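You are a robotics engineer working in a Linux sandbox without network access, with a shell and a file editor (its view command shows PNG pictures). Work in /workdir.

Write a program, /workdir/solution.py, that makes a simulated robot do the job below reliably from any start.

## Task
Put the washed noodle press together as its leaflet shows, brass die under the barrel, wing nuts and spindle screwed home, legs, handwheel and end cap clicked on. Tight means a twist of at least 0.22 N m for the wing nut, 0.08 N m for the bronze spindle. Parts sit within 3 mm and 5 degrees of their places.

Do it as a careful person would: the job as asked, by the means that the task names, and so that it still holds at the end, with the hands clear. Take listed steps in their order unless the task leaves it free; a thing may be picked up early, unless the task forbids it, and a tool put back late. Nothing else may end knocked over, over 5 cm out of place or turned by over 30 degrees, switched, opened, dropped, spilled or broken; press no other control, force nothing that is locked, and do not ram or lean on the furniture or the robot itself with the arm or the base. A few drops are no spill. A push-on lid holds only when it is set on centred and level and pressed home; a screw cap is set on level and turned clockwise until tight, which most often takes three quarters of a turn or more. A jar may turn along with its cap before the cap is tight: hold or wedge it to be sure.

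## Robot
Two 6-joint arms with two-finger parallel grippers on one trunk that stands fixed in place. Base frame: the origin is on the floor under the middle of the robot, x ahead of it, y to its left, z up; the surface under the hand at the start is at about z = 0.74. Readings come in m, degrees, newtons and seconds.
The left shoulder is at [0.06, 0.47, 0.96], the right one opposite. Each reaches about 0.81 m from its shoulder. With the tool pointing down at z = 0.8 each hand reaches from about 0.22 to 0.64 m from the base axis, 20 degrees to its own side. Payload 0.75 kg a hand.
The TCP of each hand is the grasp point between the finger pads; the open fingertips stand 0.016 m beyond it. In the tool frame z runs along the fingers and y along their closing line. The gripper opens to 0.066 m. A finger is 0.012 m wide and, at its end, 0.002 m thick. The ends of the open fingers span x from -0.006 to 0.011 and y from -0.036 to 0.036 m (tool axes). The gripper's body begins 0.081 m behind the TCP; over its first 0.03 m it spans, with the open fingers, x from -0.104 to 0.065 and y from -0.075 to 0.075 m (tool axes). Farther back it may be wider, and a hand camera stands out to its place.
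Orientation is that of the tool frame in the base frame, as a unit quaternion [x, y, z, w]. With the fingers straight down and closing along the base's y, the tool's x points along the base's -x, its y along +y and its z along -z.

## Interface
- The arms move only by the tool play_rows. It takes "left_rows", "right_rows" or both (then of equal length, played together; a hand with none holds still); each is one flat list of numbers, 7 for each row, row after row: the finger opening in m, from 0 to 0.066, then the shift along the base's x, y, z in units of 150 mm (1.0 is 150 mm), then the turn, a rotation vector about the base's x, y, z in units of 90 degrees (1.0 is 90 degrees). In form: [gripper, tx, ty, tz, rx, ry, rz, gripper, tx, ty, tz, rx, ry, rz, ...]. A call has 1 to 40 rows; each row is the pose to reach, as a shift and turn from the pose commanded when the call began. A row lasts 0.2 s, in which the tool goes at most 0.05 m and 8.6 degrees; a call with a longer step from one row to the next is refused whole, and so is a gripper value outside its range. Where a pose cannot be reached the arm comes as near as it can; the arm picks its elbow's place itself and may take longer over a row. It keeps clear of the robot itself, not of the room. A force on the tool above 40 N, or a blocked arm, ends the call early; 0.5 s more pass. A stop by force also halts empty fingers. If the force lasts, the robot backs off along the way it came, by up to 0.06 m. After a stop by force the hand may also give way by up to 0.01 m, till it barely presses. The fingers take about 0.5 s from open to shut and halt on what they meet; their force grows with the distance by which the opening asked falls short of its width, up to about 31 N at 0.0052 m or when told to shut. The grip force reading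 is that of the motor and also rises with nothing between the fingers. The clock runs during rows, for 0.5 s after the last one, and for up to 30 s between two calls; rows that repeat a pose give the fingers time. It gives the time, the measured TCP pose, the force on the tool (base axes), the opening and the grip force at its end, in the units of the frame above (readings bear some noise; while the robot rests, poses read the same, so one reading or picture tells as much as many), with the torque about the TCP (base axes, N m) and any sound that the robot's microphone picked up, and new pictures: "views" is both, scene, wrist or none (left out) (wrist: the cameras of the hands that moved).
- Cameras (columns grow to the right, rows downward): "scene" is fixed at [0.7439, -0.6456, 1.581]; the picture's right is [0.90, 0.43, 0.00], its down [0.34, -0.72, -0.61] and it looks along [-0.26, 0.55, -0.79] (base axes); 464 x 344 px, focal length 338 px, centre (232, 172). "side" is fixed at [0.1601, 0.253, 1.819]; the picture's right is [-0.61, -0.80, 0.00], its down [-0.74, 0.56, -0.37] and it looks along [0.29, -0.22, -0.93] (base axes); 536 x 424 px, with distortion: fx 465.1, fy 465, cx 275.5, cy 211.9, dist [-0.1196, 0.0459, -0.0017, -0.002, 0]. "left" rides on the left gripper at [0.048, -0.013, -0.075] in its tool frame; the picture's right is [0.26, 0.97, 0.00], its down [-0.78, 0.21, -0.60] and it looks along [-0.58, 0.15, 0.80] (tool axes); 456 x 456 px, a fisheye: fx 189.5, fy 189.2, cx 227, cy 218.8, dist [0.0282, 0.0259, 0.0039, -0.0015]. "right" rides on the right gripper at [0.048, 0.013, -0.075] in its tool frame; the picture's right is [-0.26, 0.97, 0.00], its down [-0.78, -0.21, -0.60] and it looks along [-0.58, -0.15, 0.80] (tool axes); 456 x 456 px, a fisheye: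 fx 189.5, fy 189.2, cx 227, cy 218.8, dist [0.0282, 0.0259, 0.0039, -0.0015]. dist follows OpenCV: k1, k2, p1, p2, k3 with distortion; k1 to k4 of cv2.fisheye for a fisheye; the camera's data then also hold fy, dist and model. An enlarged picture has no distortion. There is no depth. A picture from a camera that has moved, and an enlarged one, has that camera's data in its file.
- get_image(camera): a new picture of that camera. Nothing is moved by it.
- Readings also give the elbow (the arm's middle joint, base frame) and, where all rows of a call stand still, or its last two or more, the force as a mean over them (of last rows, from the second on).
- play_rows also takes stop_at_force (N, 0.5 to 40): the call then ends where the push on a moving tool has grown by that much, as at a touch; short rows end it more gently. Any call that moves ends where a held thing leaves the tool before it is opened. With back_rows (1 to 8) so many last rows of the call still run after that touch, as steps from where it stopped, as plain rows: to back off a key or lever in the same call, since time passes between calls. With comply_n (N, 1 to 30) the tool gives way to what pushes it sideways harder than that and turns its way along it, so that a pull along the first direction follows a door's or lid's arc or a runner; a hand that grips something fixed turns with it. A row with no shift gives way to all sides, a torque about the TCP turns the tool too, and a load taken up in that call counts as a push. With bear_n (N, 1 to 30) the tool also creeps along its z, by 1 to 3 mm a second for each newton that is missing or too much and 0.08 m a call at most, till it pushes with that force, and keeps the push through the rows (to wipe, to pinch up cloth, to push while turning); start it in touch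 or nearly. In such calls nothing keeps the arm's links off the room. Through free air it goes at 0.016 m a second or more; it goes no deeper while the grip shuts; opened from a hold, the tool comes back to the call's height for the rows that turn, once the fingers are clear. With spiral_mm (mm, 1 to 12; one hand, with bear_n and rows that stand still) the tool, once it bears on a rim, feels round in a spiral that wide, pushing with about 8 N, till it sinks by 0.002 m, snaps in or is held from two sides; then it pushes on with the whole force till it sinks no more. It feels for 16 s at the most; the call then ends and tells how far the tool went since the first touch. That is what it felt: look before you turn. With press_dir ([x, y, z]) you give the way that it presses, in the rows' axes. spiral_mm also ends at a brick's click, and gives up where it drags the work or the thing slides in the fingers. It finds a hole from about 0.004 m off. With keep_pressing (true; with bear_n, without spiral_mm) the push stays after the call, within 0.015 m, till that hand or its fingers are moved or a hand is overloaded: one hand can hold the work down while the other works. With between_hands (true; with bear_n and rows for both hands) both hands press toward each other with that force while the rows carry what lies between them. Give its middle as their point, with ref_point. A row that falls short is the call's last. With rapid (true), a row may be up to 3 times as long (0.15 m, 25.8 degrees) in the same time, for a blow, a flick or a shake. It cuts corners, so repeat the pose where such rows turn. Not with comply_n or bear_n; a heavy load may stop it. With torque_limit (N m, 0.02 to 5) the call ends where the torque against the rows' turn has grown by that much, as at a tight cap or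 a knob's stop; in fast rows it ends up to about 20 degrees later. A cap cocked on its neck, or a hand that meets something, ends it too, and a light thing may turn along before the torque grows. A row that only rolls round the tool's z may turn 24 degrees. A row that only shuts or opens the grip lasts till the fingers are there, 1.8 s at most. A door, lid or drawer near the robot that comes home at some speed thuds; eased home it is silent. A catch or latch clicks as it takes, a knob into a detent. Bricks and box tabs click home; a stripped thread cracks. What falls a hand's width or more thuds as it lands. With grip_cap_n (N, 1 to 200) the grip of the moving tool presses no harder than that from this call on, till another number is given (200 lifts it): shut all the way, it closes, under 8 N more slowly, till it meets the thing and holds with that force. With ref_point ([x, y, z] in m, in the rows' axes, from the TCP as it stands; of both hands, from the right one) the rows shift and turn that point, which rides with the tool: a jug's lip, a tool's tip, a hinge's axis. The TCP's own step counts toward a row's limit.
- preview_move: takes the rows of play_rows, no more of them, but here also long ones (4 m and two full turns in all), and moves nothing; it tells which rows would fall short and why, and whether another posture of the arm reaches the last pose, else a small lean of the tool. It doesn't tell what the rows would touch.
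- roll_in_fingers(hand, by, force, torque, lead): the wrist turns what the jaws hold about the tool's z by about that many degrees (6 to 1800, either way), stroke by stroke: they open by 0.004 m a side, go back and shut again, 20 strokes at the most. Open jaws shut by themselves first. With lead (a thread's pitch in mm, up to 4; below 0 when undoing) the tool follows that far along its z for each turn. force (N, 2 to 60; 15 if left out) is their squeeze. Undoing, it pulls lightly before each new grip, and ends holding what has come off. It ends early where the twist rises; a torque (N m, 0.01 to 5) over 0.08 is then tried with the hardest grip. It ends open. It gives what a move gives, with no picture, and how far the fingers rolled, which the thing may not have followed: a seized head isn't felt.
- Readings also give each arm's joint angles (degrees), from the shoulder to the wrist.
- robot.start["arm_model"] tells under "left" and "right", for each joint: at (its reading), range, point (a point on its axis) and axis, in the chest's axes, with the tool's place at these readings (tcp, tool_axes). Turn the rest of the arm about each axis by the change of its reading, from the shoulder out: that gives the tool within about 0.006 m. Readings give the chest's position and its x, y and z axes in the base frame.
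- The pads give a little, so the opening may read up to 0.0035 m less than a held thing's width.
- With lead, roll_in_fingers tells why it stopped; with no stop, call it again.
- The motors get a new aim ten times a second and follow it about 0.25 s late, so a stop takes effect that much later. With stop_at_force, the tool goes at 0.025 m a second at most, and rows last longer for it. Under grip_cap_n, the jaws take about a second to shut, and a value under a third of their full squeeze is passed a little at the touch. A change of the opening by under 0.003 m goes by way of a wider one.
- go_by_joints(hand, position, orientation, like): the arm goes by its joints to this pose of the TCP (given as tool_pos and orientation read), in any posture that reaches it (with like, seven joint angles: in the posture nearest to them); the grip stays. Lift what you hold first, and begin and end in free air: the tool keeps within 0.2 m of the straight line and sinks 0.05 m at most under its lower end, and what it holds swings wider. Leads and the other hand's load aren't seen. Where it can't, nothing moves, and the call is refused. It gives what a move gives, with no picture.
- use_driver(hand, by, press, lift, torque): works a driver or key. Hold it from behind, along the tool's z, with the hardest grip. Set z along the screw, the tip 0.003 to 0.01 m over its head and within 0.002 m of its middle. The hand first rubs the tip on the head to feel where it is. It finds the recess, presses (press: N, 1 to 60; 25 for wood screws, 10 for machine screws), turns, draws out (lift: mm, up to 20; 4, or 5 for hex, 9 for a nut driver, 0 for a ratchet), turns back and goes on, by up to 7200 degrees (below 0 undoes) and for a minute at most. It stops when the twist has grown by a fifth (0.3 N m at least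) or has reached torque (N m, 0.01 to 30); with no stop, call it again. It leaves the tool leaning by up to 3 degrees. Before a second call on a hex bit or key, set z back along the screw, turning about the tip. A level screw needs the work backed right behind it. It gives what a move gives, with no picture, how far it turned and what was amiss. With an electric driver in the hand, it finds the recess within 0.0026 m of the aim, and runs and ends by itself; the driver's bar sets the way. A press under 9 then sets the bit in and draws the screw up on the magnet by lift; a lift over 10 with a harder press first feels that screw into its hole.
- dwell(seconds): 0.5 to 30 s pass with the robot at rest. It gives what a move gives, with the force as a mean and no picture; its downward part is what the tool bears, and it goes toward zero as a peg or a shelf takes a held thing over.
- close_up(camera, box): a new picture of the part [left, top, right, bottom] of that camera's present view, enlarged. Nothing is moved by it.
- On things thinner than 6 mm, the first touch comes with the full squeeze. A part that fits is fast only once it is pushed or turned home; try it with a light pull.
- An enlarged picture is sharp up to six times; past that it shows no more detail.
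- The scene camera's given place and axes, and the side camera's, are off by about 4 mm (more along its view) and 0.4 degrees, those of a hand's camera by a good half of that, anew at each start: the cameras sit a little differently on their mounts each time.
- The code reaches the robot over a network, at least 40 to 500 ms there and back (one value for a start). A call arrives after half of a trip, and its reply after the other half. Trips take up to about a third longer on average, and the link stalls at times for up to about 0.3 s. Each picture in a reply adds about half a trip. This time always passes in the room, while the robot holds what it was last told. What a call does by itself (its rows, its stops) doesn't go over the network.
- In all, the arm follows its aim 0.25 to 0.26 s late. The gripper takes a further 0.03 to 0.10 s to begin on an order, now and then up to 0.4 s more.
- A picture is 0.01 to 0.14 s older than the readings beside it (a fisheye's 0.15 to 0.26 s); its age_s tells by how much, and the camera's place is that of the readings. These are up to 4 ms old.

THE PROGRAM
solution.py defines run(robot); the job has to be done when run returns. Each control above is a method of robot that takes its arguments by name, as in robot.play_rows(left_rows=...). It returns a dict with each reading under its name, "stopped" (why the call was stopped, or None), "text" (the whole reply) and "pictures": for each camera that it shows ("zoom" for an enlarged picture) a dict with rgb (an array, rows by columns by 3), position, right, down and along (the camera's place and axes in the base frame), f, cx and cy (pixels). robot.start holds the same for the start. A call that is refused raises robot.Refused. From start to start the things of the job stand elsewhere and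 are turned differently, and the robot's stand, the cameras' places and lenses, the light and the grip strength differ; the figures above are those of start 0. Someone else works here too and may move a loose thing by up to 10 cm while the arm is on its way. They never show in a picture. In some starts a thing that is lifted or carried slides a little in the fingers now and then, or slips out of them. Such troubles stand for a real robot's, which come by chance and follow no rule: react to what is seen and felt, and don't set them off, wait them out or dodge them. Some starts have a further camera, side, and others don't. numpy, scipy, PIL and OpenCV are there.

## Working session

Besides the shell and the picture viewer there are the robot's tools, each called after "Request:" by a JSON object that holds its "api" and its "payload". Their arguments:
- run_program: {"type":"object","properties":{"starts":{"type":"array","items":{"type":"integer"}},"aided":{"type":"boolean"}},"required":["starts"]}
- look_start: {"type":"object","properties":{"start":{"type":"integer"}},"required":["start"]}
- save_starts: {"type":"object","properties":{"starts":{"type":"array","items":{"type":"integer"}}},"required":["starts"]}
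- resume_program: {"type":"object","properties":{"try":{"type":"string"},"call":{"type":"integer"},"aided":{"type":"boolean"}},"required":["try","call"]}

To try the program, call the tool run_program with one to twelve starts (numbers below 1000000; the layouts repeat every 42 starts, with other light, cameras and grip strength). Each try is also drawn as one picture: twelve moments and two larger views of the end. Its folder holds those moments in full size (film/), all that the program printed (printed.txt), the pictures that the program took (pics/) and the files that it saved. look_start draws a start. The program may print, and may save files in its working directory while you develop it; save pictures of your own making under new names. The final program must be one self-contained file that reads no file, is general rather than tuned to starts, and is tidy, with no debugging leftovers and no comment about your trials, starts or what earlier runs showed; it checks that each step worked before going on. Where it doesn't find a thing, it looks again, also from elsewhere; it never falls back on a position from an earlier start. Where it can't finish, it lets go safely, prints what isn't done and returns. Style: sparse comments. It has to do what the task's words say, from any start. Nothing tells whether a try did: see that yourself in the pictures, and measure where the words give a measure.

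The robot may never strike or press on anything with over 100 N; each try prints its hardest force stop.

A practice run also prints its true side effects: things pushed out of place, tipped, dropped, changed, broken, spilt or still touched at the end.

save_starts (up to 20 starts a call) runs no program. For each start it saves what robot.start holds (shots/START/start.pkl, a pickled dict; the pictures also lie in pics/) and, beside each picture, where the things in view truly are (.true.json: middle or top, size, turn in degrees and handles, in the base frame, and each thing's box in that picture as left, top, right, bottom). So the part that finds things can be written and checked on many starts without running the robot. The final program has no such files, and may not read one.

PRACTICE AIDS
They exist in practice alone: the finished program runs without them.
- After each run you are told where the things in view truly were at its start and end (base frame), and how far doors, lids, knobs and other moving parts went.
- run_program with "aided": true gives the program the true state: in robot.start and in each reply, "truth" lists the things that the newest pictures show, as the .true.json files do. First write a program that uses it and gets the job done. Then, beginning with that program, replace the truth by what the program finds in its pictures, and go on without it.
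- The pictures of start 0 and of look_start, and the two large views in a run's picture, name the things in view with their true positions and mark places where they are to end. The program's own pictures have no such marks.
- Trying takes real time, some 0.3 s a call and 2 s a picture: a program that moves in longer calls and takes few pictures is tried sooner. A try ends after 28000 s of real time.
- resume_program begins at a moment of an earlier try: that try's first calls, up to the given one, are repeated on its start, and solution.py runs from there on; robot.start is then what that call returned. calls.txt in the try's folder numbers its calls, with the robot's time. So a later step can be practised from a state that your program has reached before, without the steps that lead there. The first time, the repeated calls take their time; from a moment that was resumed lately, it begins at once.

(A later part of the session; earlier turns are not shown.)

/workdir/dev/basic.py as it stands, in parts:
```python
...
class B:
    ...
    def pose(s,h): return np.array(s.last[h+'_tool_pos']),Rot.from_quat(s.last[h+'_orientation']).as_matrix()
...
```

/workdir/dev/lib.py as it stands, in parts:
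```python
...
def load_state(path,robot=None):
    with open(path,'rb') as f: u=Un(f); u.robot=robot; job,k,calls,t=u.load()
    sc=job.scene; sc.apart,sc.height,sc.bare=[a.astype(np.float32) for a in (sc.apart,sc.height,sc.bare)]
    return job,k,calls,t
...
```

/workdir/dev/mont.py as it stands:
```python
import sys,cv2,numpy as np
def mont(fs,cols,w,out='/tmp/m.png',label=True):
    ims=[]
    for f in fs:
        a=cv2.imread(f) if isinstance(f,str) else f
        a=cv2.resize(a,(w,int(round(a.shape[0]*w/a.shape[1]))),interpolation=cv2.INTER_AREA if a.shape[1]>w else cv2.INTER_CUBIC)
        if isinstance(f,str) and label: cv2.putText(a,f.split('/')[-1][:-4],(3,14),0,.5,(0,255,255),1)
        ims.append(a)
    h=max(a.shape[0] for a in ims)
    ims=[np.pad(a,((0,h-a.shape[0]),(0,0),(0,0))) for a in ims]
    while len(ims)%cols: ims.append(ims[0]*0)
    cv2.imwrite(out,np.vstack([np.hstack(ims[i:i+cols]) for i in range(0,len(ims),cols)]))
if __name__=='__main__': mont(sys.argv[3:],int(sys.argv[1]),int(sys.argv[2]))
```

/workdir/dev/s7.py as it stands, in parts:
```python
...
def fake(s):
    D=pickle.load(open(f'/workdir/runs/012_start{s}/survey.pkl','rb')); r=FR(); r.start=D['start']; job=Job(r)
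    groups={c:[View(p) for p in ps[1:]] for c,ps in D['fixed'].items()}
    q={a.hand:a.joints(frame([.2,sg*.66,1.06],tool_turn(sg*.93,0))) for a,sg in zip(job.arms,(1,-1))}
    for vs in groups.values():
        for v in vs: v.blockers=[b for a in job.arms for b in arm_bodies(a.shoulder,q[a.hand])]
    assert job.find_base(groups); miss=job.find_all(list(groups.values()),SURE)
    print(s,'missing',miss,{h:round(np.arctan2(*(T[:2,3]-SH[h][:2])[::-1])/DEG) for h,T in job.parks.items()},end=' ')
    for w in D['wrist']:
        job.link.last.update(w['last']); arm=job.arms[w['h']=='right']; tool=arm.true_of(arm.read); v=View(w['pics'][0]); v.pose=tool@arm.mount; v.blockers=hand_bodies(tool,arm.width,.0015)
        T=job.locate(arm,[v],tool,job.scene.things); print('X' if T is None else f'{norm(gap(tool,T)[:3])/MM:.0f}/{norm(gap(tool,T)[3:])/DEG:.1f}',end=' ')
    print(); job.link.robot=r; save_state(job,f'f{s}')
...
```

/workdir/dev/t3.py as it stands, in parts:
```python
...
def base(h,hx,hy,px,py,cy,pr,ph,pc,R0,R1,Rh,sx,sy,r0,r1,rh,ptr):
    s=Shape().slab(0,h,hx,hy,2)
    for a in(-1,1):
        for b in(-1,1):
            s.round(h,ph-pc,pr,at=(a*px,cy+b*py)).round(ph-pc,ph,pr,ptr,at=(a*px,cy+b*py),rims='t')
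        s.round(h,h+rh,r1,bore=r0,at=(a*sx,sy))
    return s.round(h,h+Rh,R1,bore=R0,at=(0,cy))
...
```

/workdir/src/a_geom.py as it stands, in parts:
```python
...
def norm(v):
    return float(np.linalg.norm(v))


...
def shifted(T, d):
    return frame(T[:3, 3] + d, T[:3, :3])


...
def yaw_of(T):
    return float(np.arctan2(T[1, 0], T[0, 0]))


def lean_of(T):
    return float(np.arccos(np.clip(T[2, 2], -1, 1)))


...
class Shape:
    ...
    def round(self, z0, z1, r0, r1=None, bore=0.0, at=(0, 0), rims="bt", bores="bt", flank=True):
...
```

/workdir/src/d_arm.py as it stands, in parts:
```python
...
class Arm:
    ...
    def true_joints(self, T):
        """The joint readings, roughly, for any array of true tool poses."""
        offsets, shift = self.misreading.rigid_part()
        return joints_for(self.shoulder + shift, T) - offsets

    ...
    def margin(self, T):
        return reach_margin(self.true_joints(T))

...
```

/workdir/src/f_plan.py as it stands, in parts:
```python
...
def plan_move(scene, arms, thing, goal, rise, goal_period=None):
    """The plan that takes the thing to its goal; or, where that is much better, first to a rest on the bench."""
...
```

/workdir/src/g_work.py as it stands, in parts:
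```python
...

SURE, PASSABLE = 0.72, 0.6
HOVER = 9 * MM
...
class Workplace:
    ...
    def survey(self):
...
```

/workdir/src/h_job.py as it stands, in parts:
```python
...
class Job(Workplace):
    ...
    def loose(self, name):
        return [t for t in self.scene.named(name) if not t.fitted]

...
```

```bash
cd /workdir/dev; export OMP_NUM_THREADS=1; sed -i 's/^SURE, PASSABLE = 0.72, 0.6/SURE, PASSABLE = 0.7, 0.6/' ../src/g_work.py
sed -i 's/miss=job.find_all(list(groups.values()),SURE)/miss=job.find_all(list(groups.values()),.64)/' s7.py; python3 s7.py 9,14,15 | cut -c1-60
cat > s8.py <<'E'
from lib import *
os.chdir('/workdir/dev/fake')
for s in sys.argv[1].split(','):
    job=load_state(f'state_f{s}.pkl')[0]; sc=job.scene; out=[]; t0=time.time()
    legs=sorted([job.at(x,y,16) for x,y in PEGS],key=lambda T:-min(norm(T[:3,3]-a.shoulder) for a in job.arms))
    L=[('leg',T,16,None) for T in legs]+[(n,job.at(x,y,z),c,p) for n,x,y,z,c,p in (('dish',0,0,16,4,None),('table',0,0,76,11,None),('seal',0,0,84,10,None),('brass die',0,0,84,10,None),('barrel',0,0,89,13,None),('piston',0,0,102,57,None),('lid',0,0,152,26,None),('yoke',0,0,184,26,None),('wing nut',58,0,207,3,0),('wing nut',-58,0,207,3,0),('spindle',0,0,198,0,None),('handwheel',0,0,226,29,None),('end cap',0,0,243,12,None),('black die',-40,-85,16,5,None),('white die',40,-85,16,5,None))]
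    for n,goal,c,per in L:
        if not job.loose(n): out.append(n+' none'); continue
        th=min(job.loose(n),key=lambda t:norm(t.pose[:3,3]-job.arms[0].shoulder)); txt=n[:5]+':'
        for _ in range(3):
            try: p=plan_move(sc,job.arms,th,goal,c*MM+HOVER,per)
            except Setback: txt+='XXXX(%.0f,%.0f)'%tuple(min(norm((T[:3,3]-a.shoulder)[:2]) for a in job.arms)*100 for T in(th.pose,goal)); th.pose=goal; break
            txt+=f'{p.arm.hand[0]}{180-lean_of(p.grasp.pose)/DEG:.0f}/{p.cost:.0f}'+'>'*p.resting; th.pose=p.goal
            if not p.resting: break
        th.fitted=True; out.append(txt)
        if n=='spindle': th.pose=job.at(0,0,178)
        if n=='wing nut': th.pose=shifted(th.pose,-.009*UP)
    print(s,f'({time.time()-t0:.0f}s)',[round(norm((job.at(0,0,0)[:3,3]-a.shoulder)[:2]),2) for a in job.arms],round(yaw_of(job.base.pose)/DEG),' '.join(out),flush=True)
E
(python3 s8.py 0,1,2,3,5,7 > /tmp/a.txt 2>&1 &  python3 s8.py 9,12,14,15,17,18 >/tmp/b.txt 2>&1; wait); cat /tmp/a.txt /tmp/b.txt
```

```text
9 missing ['black die', 'spindle'] {'left': -20, 'right': 80
14 missing [] {'left': 55, 'right': 20} 4/3.5 1/0.1 0/0.3 2/
15 missing [] {'left': -80, 'right': 20} 6/1.9 4/0.8 2/0.3 2
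Traceback (most recent call last):
  File "/workdir/dev/s8.py", line 11, in <module>
    try: p=plan_move(sc,job.arms,th,goal,c*MM+HOVER,per)
           ~~~~~~~~~^^^^^^^^^^^^^^^^^^^^^^^^^^^^^^^^^^^^
  File "/workdir/src/f_plan.py", line 267, in plan_move
    puts = [rate(scene, arm, grasps, goal, period if goal_period is None else goal_period, None, rise) for arm in arms]
            ~~~~^^^^^^^^^^^^^^^^^^^^^^^^^^^^^^^^^^^^^^^^^^^^^^^^^^^^^^^^^^^^^^^^^^^^^^^^^^^^^^^^^^^^^^
  File "/workdir/src/f_plan.py", line 216, in rate
    room = np.minimum(scene.room(arm, tools[test], width, target=target), scene.room(arm, (tools[test] + raised[test]) / 2, width, target=target))
                      ~~~~~~~~~~^^^^^^^^^^^^^^^^^^^^^^^^^^^^^^^^^^^^^^^^
  File "/workdir/src/f_plan.py", line 76, in room
    return np.concatenate([self.room(arm, part, width, load, target, close) for part in np.array_split(poses, len(poses) // 60)])
                           ~~~~~~~~~^^^^^^^^^^^^^^^^^^^^^^^^^^^^^^^^^^^^^^^
  File "/workdir/src/f_plan.py", line 76, in room
    return np.concatenate([self.room(arm, part, width, load, target, close) for part in np.array_split(poses, len(poses) // 60)])
                           ~~~~~~~~~^^^^^^^^^^^^^^^^^^^^^^^^^^^^^^^^^^^^^^^
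  File "/workdir/src/f_plan.py", line 76, in room
    return np.concatenate([self.room(arm, part, width, load, target, close) for part in np.array_split(poses, len(poses) // 60)])
                           ~~~~~~~~~^^^^^^^^^^^^^^^^^^^^^^^^^^^^^^^^^^^^^^^
RecursionError: maximum recursion depth exceeded
Traceback (most recent call last):
  File "/workdir/dev/s8.py", line 11, in <module>
    try: p=plan_move(sc,job.arms,th,goal,c*MM+HOVER,per)
           ~~~~~~~~~^^^^^^^^^^^^^^^^^^^^^^^^^^^^^^^^^^^^
  File "/workdir/src/f_plan.py", line 274, in plan_move
    there = [rate(scene, arm, grasps, rest, period, stand_in, 0.03) for arm in arms]
             ~~~~^^^^^^^^^^^^^^^^^^^^^^^^^^^^^^^^^^^^^^^^^^^^^^^^^^
  File "/workdir/src/f_plan.py", line 216, in rate
    room = np.minimum(scene.room(arm, tools[test], width, target=target), scene.room(arm, (tools[test] + raised[test]) / 2, width, target=target))
                      ~~~~~~~~~~^^^^^^^^^^^^^^^^^^^^^^^^^^^^^^^^^^^^^^^^
  File "/workdir/src/f_plan.py", line 76, in room
    return np.concatenate([self.room(arm, part, width, load, target, close) for part in np.array_split(poses, len(poses) // 60)])
                           ~~~~~~~~~^^^^^^^^^^^^^^^^^^^^^^^^^^^^^^^^^^^^^^^
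  File "/workdir/src/f_plan.py", line 76, in room
    return np.concatenate([self.room(arm, part, width, load, target, close) for part in np.array_split(poses, len(poses) // 60)])
                           ~~~~~~~~~^^^^^^^^^^^^^^^^^^^^^^^^^^^^^^^^^^^^^^^
  File "/workdir/src/f_plan.py", line 76, in room
    return np.concatenate([self.room(arm, part, width, load, target, close) for part in np.array_split(poses, len(poses) // 60)])
                           ~~~~~~~~~^^^^^^^^^^^^^^^^^^^^^^^^^^^^^^^^^^^^^^^
RecursionError: maximum recursion depth exceeded
```

```bash
cd /workdir/dev; export OMP_NUM_THREADS=1; sed -i 's|len(poses) // 60)|len(poses) // 50)|' ../src/f_plan.py
(python3 s8.py 0,1,2,3,5,7 > /tmp/a.txt 2>&1 &  python3 s8.py 9,12,14,15,17,18 >/tmp/b.txt 2>&1; wait); cat /tmp/a.txt /tmp/b.txt | tail -30
```

```text
0 (13s) [0.66, 0.68] 6 leg:l5/14>r50/6 leg:l40/4 leg:l25/2 leg:l20/1 dish:l24/3 table:l45/13 seal:l45/13 brass:l45/9 barre:l65/12 pisto:r50/6 lid:r50/7 yoke:XXXX(61,66) wing :r50/10 wing :r30/6 spind:r45/4 handw:r45/7 end c:r50/9 black:r30/7 white:r35/8
1 (10s) [0.63, 0.69] 8 leg:l45/7 leg:l30/3 leg:l20/2 leg:l15/1 dish:l21/3 table:l50/11 seal:l45/12 brass:l45/8 barre:l20/11 pisto:r55/7 lid:r50/7 yoke:r50/12 wing :r50/12 wing :r35/7 spind:r50/4 handw:r50/6 end c:r50/10 black:r30/7 white:r40/8
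2 (23s) [0.67, 0.7] -94 leg:l10/9>r35/2 leg:l30/2 leg:l40/4 leg:l15/1 dish:l24/3 table:l55/22 seal:l45/11 brass:l45/8 barre:l65/12 pisto:l50/5 lid:r45/9 yoke:r50/17 wing :r40/9 wing :r55/15 spind:r50/4 handw:r50/7 end c:l45/9 black:l25/7 white:l25/6
3 (9s) [0.66, 0.68] -88 leg:l5/9>r30/1 leg:l25/2 leg:l40/5 leg:l15/1 dish:l21/3 table:l45/13 seal:r45/12 brass:l45/9 barre:l65/12 pisto:r45/5 lid:r45/8 yoke:r45/15 wing :r30/6 wing :r45/12 spind:l40/3 handw:r45/6 end c:r45/10 black:l25/6 white:r25/8
5 (16s) [0.62, 0.72] -14 leg:l45/5 leg:l35/3 leg:l10/1 leg:l15/1 dish:l21/2 table:l55/21 seal:l45/12 brass:l45/9 barre:l20/8 pisto:l45/4 lid:l25/4 yoke:XXXX(63,62) wing :r55/17 wing :r40/11 spind:r55/5 handw:r55/9 end c:r50/13 black:r30/7 white:r35/8
7 (27s) [0.64, 0.67] -2 leg:l50/7 leg:l35/3 leg:l15/1 leg:l10/1 dish:l24/2 table:l0/25>l50/9 seal:r45/11 brass:r45/9 barre:l20/11 pisto:r45/4 lid:r40/8 yoke:r50/13 wing :l40/13 wing :r30/6 spind:r45/4 handw:r45/6 end c:r45/9 black:r25/8 white:r25/7
9 (30s) [0.74, 0.63] -180 leg:l10/14>r45/6 leg:l15/10>r35/2 leg:l30/2 leg:r35/3 dish:l31/19>r24/2 table:l40/60>l55/22 seal:r45/12 brass:r35/16 barre:r55/14 pisto:r35/4 lid:r30/4 yoke:XXXX(65,63) wing :r20/5 wing :r40/9 spindle none handw:r35/4 end c:r35/8 black die none white:r5/16>l30/6
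12 (10s) [0.66, 0.66] -96 leg:l20/6 leg:r45/5 leg:l15/1 leg:l40/4 dish:l27/3 table:l45/12 seal:l45/12 brass:l45/8 barre:l65/12 pisto:r45/5 lid:r40/7 yoke:r45/11 wing :r30/6 wing :r50/9 spind:r40/3 handw:r45/5 end c:r45/9 black:l25/6 white:l30/6
14 (12s) [0.74, 0.72] -97 leg:l45/11 leg:l15/10>r35/3 leg:l30/3 leg:r40/3 dish:l44/8 table:l55/24 seal:r55/29 brass:l55/16 barre:r60/16 pisto:r55/8 lid:r50/11 yoke:XXXX(64,72) wing :r40/9 wing :r50/28>l50/8 spind:r55/5 handw:r55/8 end c:r50/12 black:l30/6 white:r30/7
15 (11s) [0.57, 0.73] -94 leg:l25/2 leg:l10/2 leg:l5/1 leg:r5/9>l15/1 dish:l21/3 table:l0/6 seal:l5/8 brass:l5/6 barre:l5/3 pisto:l50/6 lid:r50/11 yoke:XXXX(65,57) wing :l20/6 wing :l20/4 spind:r55/6 handw:r55/10 end c:r55/18 black:l35/8 white:l25/7
17 (23s) [0.66, 0.65] -90 leg:l25/2 leg:l10/9>r25/2 leg:l10/1 leg:l40/4 dish:l24/3 table:l45/15 seal:r45/11 brass:r45/8 barre:l65/12 pisto:r40/4 lid:r45/7 yoke:XXXX(61,65) wing :r30/6 wing :r50/8 spind:r40/3 handw:r40/5 end c:l40/9 black:r25/6 white:XXXX(69,57)
18 (7s) [0.61, 0.66] -5 leg:l40/4 leg:l30/2 leg:l15/1 leg:l15/1 dish:l21/2 table:l55/22 seal:l45/11 brass:r45/9 barre:l20/9 pisto:r40/4 lid:r40/7 yoke:r50/12 wing :r45/7 wing :r35/6 spind:r40/3 handw:r40/5 end c:r40/9 black:r25/7 white:r25/7
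```

Request:
{"api": "run_program", "payload": {"starts": [0,15,5], "aided": false}}

```text
start 0: the program ran to its end; ended at 141 s after 66 calls; force stops 0; side effects: np leg0 is still touched; picture: runs/013_start0/film.png
truly, at the start (base frame, m): green press base middle [0.539, -0.014, 0.756], turned 6.0 degrees; white catch dish middle [0.345, 0.292, 0.754], turned -90.0 degrees; press table middle [0.584, 0.266, 0.807], turned -90.0 degrees; brass die middle [0.332, 0.028, 0.749], turned -100.0 degrees; black die middle [0.368, -0.051, 0.749], turned -59.0 degrees; white die middle [0.319, -0.162, 0.749], turned 93.0 degrees; orange seal middle [0.306, 0.111, 0.752], turned -83.0 degrees; steel barrel middle [0.352, 0.195, 0.775], turned -85.0 degrees; cream piston middle [0.468, -0.157, 0.778], turned -93.0 degrees; blue barrel lid middle [0.498, -0.235, 0.748], turned -84.0 degrees; green yoke middle [0.617, -0.209, 0.747], turned -82.0 degrees; steel leg middle [0.385, 0.364, 0.775], turned 67.0 degrees; steel leg middle [0.492, 0.226, 0.775], turned -46.0 degrees; steel leg middle [0.466, 0.164, 0.775], turned -92.0 degrees; steel leg middle [0.389, 0.05, 0.775], turned 47.0 degrees; wing nut middle [0.332, -0.231, 0.749], turned -157.0 degrees
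truly, at the end (base frame, m): green press base middle [0.539, -0.014, 0.756], turned 6.0 degrees; white catch dish middle [0.345, 0.292, 0.754], turned -90.0 degrees; press table middle [0.584, 0.266, 0.807], turned -90.0 degrees; brass die middle [0.332, 0.028, 0.749], turned -100.0 degrees; black die middle [0.368, -0.051, 0.749], turned -59.0 degrees; white die middle [0.319, -0.162, 0.749], turned 93.0 degrees; orange seal middle [0.306, 0.111, 0.752], turned -83.0 degrees; steel barrel middle [0.352, 0.195, 0.775], turned -85.0 degrees; cream piston middle [0.468, -0.157, 0.778], turned -93.0 degrees; blue barrel lid middle [0.498, -0.235, 0.748], turned -84.0 degrees; green yoke middle [0.617, -0.209, 0.747], turned -82.0 degrees; steel leg middle [0.619, -0.012, 0.792], turned -84.0 degrees; steel leg middle [0.492, 0.226, 0.775], turned -46.0 degrees; steel leg middle [0.466, 0.164, 0.775], turned -92.0 degrees; steel leg middle [0.389, 0.05, 0.775], turned 47.0 degrees; wing nut middle [0.332, -0.231, 0.749], turned -157.0 degrees
FAIL Setback('the left arm was stopped (out of reach)') calls 66 t 141 real 125 cpu 19

start 15: the program ran to its end; ended at 386 s after 240 calls; force stops 0; side effects: none; picture: runs/013_start15/film.png
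truly, at the start (base frame, m): green press base middle [0.469, 0.113, 0.756], turned -94.0 degrees; white catch dish middle [0.347, 0.425, 0.754], turned -103.0 degrees; press table middle [0.57, 0.36, 0.807], turned -91.0 degrees; brass die middle [0.292, 0.081, 0.749], turned -92.0 degrees; black die middle [0.327, -0.153, 0.749], turned -159.0 degrees; white die middle [0.303, -0.058, 0.749], turned 63.0 degrees; orange seal middle [0.32, 0.159, 0.752], turned -90.0 degrees; steel barrel middle [0.343, 0.296, 0.775], turned -106.0 degrees; cream piston middle [0.442, -0.154, 0.778], turned -88.0 degrees; blue barrel lid middle [0.502, -0.069, 0.748], turned 13.0 degrees; green yoke middle [0.611, -0.132, 0.747], turned -87.0 degrees; steel leg middle [0.443, 0.438, 0.775], turned -57.0 degrees; steel leg middle [0.48, 0.313, 0.775], turned -88.0 degrees; steel leg middle [0.457, 0.374, 0.775], turned 135.0 degrees; steel leg middle [0.438, 0.323, 0.775], turned 37.0 degrees; wing nut middle [0.312, -0.286, 0.749], turned -117.0 degrees
truly, at the end (base frame, m): green press base middle [0.469, 0.113, 0.756], turned -94.0 degrees; white catch dish middle [0.499, 0.11, 0.77], turned 123.0 degrees; press table middle [0.499, 0.11, 0.883], turned -94.0 degrees; brass die middle [0.292, 0.081, 0.749], turned -92.0 degrees; black die middle [0.327, -0.153, 0.749], turned -159.0 degrees; white die middle [0.303, -0.058, 0.749], turned 63.0 degrees; orange seal middle [0.32, 0.159, 0.752], turned -90.0 degrees; steel barrel middle [0.343, 0.296, 0.775], turned -106.0 degrees; cream piston middle [0.442, -0.154, 0.778], turned -88.0 degrees; blue barrel lid middle [0.502, -0.069, 0.748], turned 13.0 degrees; green yoke middle [0.611, -0.132, 0.747], turned -87.0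 degrees; steel leg middle [0.53, 0.028, 0.792], turned -32.0 degrees; steel leg middle [0.469, 0.193, 0.792], turned -82.0 degrees; steel leg middle [0.541, 0.188, 0.792], turned 121.0 degrees; steel leg middle [0.458, 0.033, 0.792], turned -28.0 degrees; wing nut middle [0.312, -0.286, 0.749], turned -117.0 degrees
ok calls 240 t 386 real 368 cpu 35

start 5: the program ran to its end; ended at 452 s after 250 calls; force stops 0; side effects: none; picture: runs/013_start5/film.png
truly, at the start (base frame, m): green press base middle [0.531, 0.041, 0.756], turned -14.0 degrees; white catch dish middle [0.353, 0.364, 0.754], turned -7.0 degrees; press table middle [0.56, 0.266, 0.807], turned -100.0 degrees; brass die middle [0.345, 0.046, 0.749], turned -117.0 degrees; black die middle [0.308, -0.178, 0.749], turned 7.0 degrees; white die middle [0.328, -0.331, 0.749], turned -75.0 degrees; orange seal middle [0.302, 0.136, 0.752], turned -76.0 degrees; steel barrel middle [0.406, 0.252, 0.775], turned -77.0 degrees; cream piston middle [0.398, -0.153, 0.778], turned 105.0 degrees; blue barrel lid middle [0.345, -0.05, 0.748], turned 156.0 degrees; green yoke middle [0.619, -0.174, 0.747], turned -60.0 degrees; steel leg middle [0.541, 0.405, 0.775], turned 143.0 degrees; steel leg middle [0.456, 0.316, 0.775], turned -92.0 degrees; steel leg middle [0.321, 0.276, 0.775], turned 5.0 degrees; steel leg middle [0.411, 0.181, 0.775], turned 136.0 degrees; wing nut middle [0.684, -0.309, 0.749], turned 105.0 degrees
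truly, at the end (base frame, m): green press base middle [0.531, 0.041, 0.756], turned -14.0 degrees; white catch dish middle [0.539, 0.069, 0.771], turned 59.0 degrees; press table middle [0.537, 0.07, 0.883], turned -13.0 degrees; brass die middle [0.345, 0.046, 0.749], turned -117.0 degrees; black die middle [0.308, -0.178, 0.749], turned 7.0 degrees; white die middle [0.328, -0.331, 0.749], turned -75.0 degrees; orange seal middle [0.302, 0.136, 0.752], turned -76.0 degrees; steel barrel middle [0.406, 0.252, 0.775], turned -77.0 degrees; cream piston middle [0.398, -0.153, 0.778], turned 105.0 degrees; blue barrel lid middle [0.345, -0.05, 0.748], turned 156.0 degrees; green yoke middle [0.619, -0.174, 0.747], turned -60.0 degrees; steel leg middle [0.469, 0.124, 0.791], turned 129.0 degrees; steel leg middle [0.624, 0.086, 0.792], turned -20.0 degrees; steel leg middle [0.607, 0.016, 0.792], turned -109.0 degrees; steel leg middle [0.452, 0.054, 0.792], turned 163.0 degrees; wing nut middle [0.684, -0.309, 0.749], turned 105.0 degrees
ok calls 250 t 452 real 433 cpu 44
```

```bash
cd /workdir/runs; cat 013_start0/log.txt | grep -v found | cut -c1-150| tail -32; tail -3 013_start0/calls.txt | cut -c1-400; grep -v -e found -e STATE 013_start5/log.txt | tail -n +20 | cut -c1-110 | grep -e STEP -e PLAN -e above -e lowered -e wigg -e click -e press -e inspect -e '>>' -e 'at grasp' -e width
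```

```text
59 127s host 0.70 260 [0.0 0.0 0.0]
59 127s hover [1.1 -0.8 -21.1 0.1 -0.1 0.1]
60 130s above [-1.0 1.1 16.6 -0.0 0.2 0.1]
61 132s above [-0.8 0.8 15.6 -0.1 0.2 0.1]
62 133s above [-0.8 0.6 15.7 -0.1 0.2 0.1]
63 134s lowered 11.50 [0.1 -0.6 11.2 -0.2 0.0 -0.1]
64 136s lowered -1.50 [0.6 -0.7 1.2 -0.2 -0.2 -0.1]
65 139s   >> heard: snap
65 139s pressed 10 [6.8, -6.0, 8.6] 0
66 141s FAIL Traceback (most recent call last):
  File "/workdir/dev/lib.py", line 61, in dev_run
    DEV.note('=== STEP',k,name); step()
                                 ~~~~^^
  File "/workdir/src/h_job.py", line 19, in fit_leg
    self.fit(leg, Seat(seat, [16], self.base, click=True))
    ~~~~~~~~^^^^^^^^^^^^^^^^^^^^^^^^^^^^^^^^^^^^^^^^^^^^^^
  File "/workdir/src/g_work.py", line 389, in fit
    thing = self.let_go(plan.arm, plan.grasp, self.put(plan, Seat(plan.goal) if plan.resting else seat))
                                              ~~~~~~~~^^^^^^^^^^^^^^^^^^^^^^^^^^^^^^^^^^^^^^^^^^^^^^^^^
  File "/workdir/src/g_work.py", line 358, in put
    self.press(arm, force)
    ~~~~~~~~~~^^^^^^^^^^^^
  File "/workdir/src/g_work.py", line 329, in press
    arm.push(arm.angles, [-UP * force * u for u in (0.2, 0.4, 0.55, 0.7, 0.85, 1, 1)])
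    ~~~~~~~~^^^^^^^^^^^^^^^^^^^^^^^^^^^^^^^^^^^^^^^^^^^^^^^^^^^^^^^^^^^^^^^^^^^^^^^^^^
  File "/workdir/src/d_arm.py", line 224, in push
    return self.play(poses, **options)
           ~~~~~~~~~^^^^^^^^^^^^^^^^^^
  File "/workdir/src/d_arm.py", line 183, in play
    raise Setback(f"the {self.hand} arm was stopped ({reply['stopped'] or 'out of reach'})")
lib.Setback: the left arm was stopped (out of reach)

64 136.5 s play_rows
65 138.8 s play_rows
66 140.9 s play_rows
64 127s above [-0.7 1.0 17.0 0.2 0.2 -0.2]
65 129s above [-0.0 0.4 17.0 0.1 0.0 -0.2]
66 130s lowered 11.50 [0.6 -0.2 10.1 0.2 0.1 -0.2]
67 132s lowered -1.50 [0.6 -0.6 1.5 -0.0 -0.1 -0.1]
68 134s   >> heard: snap
68 134s pressed 10 [-7.3, 7.7, 11.3] 0
69 136s pressed 18 [5.3, -4.5, 16.3] 0
70 138s pressed 26 [15.2, -13.4, 21.2] 0
70 138s clicked 0 [-0.2 -0.2 0.5 0.5 -0.3 -0.6]
76 145s inspect leg 0.61 171 [-0.1 0.6 0.2 0.7 -0.5 -0.0]
76 145s === STEP 1 leg
76 145s PLAN leg left 3.40 False tilt 35.00 [0.622 0.091]
84 164s at grasp [0.6 0.2 1.2 0.2 -0.2 -0.3]
85 166s width 20.70 32.90
97 186s above [-1.2 0.7 17.3 0.2 0.1 -0.1]
98 187s above [-0.2 -0.7 15.8 0.1 0.2 -0.2]
99 188s above [0.2 0.1 15.6 -0.0 0.2 0.2]
100 190s lowered 11.50 [-0.0 0.0 13.3 0.1 -0.2 0.1]
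101 192s lowered -1.50 [0.4 -0.4 2.0 -0.0 -0.3 0.0]
102 196s   >> heard: snap
102 196s wiggled 1.30 [-0.2 -0.6 0.7 -0.1 -0.3 -0.2]
103 198s pressed 10 [11.7, -8.9, 11.1] 0
104 200s pressed 18 [15.1, -9.2, 15.3] 0
105 203s pressed 26 [-8.1, 6.8, 18.3] 0
105 203s clicked 0 [-0.4 -0.2 0.7 -0.3 -0.1 -0.5]
111 209s inspect leg 0.57 173 [-0.1 0.2 0.4 0.5 -0.6 -0.0]
111 209s === STEP 2 leg
111 209s PLAN leg left 1.34 False tilt 10.00 [0.449 0.059]
118 224s at grasp [0.1 -1.0 0.6 -0.2 -0.2 -0.2]
119 225s width 21.00 32.50
131 241s above [-0.8 1.4 17.2 0.5 0.2 0.0]
132 242s above [1.1 -1.0 19.9 -0.1 -0.2 -0.2]
133 244s above [0.2 -0.3 21.7 -0.3 -0.2 -0.2]
134 246s lowered 11.50 [0.3 -0.7 15.8 -0.3 -0.3 -0.1]
135 250s wiggled 1.30 [-0.6 -0.5 10.1 -0.0 -0.1 -0.1]
136 252s   >> heard: snap
136 252s lowered -1.50 [-0.5 -0.3 1.5 -0.2 0.1 0.2]
137 254s pressed 10 [1.8, -2.0, 11.9] 0
138 256s pressed 18 [-4.4, 6.4, 15.6] 0
139 259s pressed 26 [-1.9, 1.9, 22.1] 0
139 259s clicked 0 [-0.7 -0.5 1.3 -0.2 0.1 -0.0]
145 266s inspect leg 0.60 179 [-0.6 0.1 1.7 0.4 -0.1 0.0]
145 266s === STEP 3 leg
145 266s PLAN leg left 1.17 False tilt 15.00 [0.466 0.129]
152 282s at grasp [0.2 -0.1 0.6 0.1 0.0 -0.2]
153 284s width 20.80 32.80
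165 300s above [-0.6 0.6 19.7 0.1 0.3 0.2]
166 301s above [-0.2 0.1 19.1 0.0 0.1 -0.1]
167 303s lowered 11.50 [-0.5 -0.2 12.2 -0.1 0.0 -0.2]
168 305s lowered -1.50 [-0.7 -0.4 1.7 -0.1 -0.1 -0.3]
169 307s   >> heard: snap
169 307s pressed 10 [4.9, -4.7, 12.9] 0
170 309s pressed 18 [1.0, 0.1, 17.7] 0
171 311s pressed 26 [2.9, 0.1, 20.0] 0
171 311s clicked 0 [-0.9 0.3 0.5 -0.4 0.4 -0.1]
172 312s   >> heard: pop
177 318s inspect leg 0.66 176 [-0.8 0.4 1.2 -0.3 -0.1 0.0]
177 318s === STEP 4 dish
177 318s PLAN dish left 2.42 False tilt 21.38 [0.536 0.075]
184 333s at grasp [0.3 -0.5 0.8 0.1 -0.2 0.2]
185 335s width 2.30 33.10
197 354s above [-0.7 0.5 8.0 0.2 0.0 0.1]
198 355s above [0.0 -0.2 5.8 0.2 0.1 -0.1]
199 357s lowered -0.50 [1.1 -0.6 1.5 0.0 -0.2 -0.2]
200 358s lowered -1.50 [1.0 -0.6 1.1 -0.1 -0.1 0.1]
206 364s inspect dish 0.80 162 [1.6 -0.7 1.0 -0.5 -1.3 0.0]
206 364s === STEP 5 table
206 364s PLAN table left 20.56 False tilt 55.00 [0.536 0.075]
213 389s at grasp [0.4 0.3 1.1 0.3 -0.1 0.0]
214 391s width 50.90 33.50
235 423s above [-1.5 0.5 11.9 0.0 0.8 0.1]
236 424s above [-1.3 0.3 11.5 0.0 0.6 0.1]
237 425s above [-1.3 0.1 11.1 -0.1 0.3 0.2]
238 426s lowered 6.50 [1.4 -0.0 6.4 -0.0 0.3 -0.0]
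239 428s lowered -1.50 [1.9 0.4 3.9 0.2 -0.2 -0.5]
240 432s wiggled 1.30 [2.1 0.1 3.9 0.7 -0.4 -0.3]
241 437s wiggled 2.20 [0.5 0.9 -1.1 -0.2 0.1 -0.1]
242 439s pressed 10 [-0.1, 0.4, 11.6] 0
243 441s pressed 18 [-1.2, -0.6, 18.0] 0
244 443s pressed 26 [-4.2, 3.8, 24.8] 0
244 443s clicked 0 [0.9 1.0 -1.2 -0.2 0.1 -0.1]
250 452s inspect table 0.75 260 [-0.3 -0.2 -0.5 0.2 0.0 0.2]
```

```bash
cd /workdir/runs; grep -e '>>' -e STEP -e wigg -e inspect 013_start15/log.txt | cut -c1-90; cd 013_start5/dbg; python3 /workdir/dev/mont.py 4 480 $(ls | grep -e '^008[0-9]' -e '^009[0-6]' | grep -v measure1 | head -5) $(ls | grep -e '^019[0-6]' | grep measure0| tail -1) $(ls | grep -e '^02[1-4]' | grep -v measure1 | head -4) $(ls | grep -e '^023' | grep measure| tail -2); cd /workdir/dev; python3 - <<'E'
from lib import *
job=load_state('../runs/013_start0/state_0.pkl')[0]
p=plan_move(job.scene,job.arms,min(job.loose('leg'),key=lambda t:norm(t.pose[:3,3]-job.arms[0].shoulder)),max([job.at(x,y,16) for x,y in PEGS],key=lambda T:min(norm(T[:3,3]-a.shoulder) for a in job.arms)),.025)
print(p.cost,p.arm.true_joints(p.goal@p.grasp.pose)/DEG,p.arm.margin(p.goal@p.grasp.pose), pickle.load(open('../runs/012_start0/survey.pkl','rb'))['start']['arm_model']['left']['range'])
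E
```

```text
35 72s === STEP 0 leg
65 122s   >> heard: snap
73 133s inspect leg 0.57 174 [-0.3 0.3 1.8 -0.4 -0.6 0.0]
73 133s === STEP 1 leg
98 176s   >> heard: snap
98 176s wiggled 1.30 [-0.7 0.3 0.6 0.0 -0.1 0.1]
102 183s   >> heard: pop
107 189s inspect leg 0.55 180 [-0.6 -0.0 3.2 -0.5 -0.6 0.0]
107 189s === STEP 2 leg
131 226s   >> heard: snap
140 239s inspect leg 0.55 179 [-0.0 -0.5 0.2 -0.8 -0.2 0.0]
140 239s === STEP 3 leg
168 276s   >> heard: snap
176 287s inspect leg 0.54 177 [-0.5 0.2 2.0 -0.5 -0.8 0.0]
176 287s === STEP 4 dish
203 330s inspect dish 0.70 162 [-0.2 -0.5 0.9 -0.2 -0.6 -0.0]
203 330s === STEP 5 table
231 372s   >> heard: snap
240 386s inspect table 0.61 260 [-0.3 0.7 -0.7 -0.1 -0.0 -0.1]
10.702608114533154 [-43.62 -11.1   35.31  53.19  12.27 -50.97] 0.0038972743363706003 [[-175.0, 175.0], [-104.0, 70.0], [0.0, 0.0], [2.0, 178.0], [-175.0, 175.0], [-105.0, 126.0], [-175.0, 175.0]]
```

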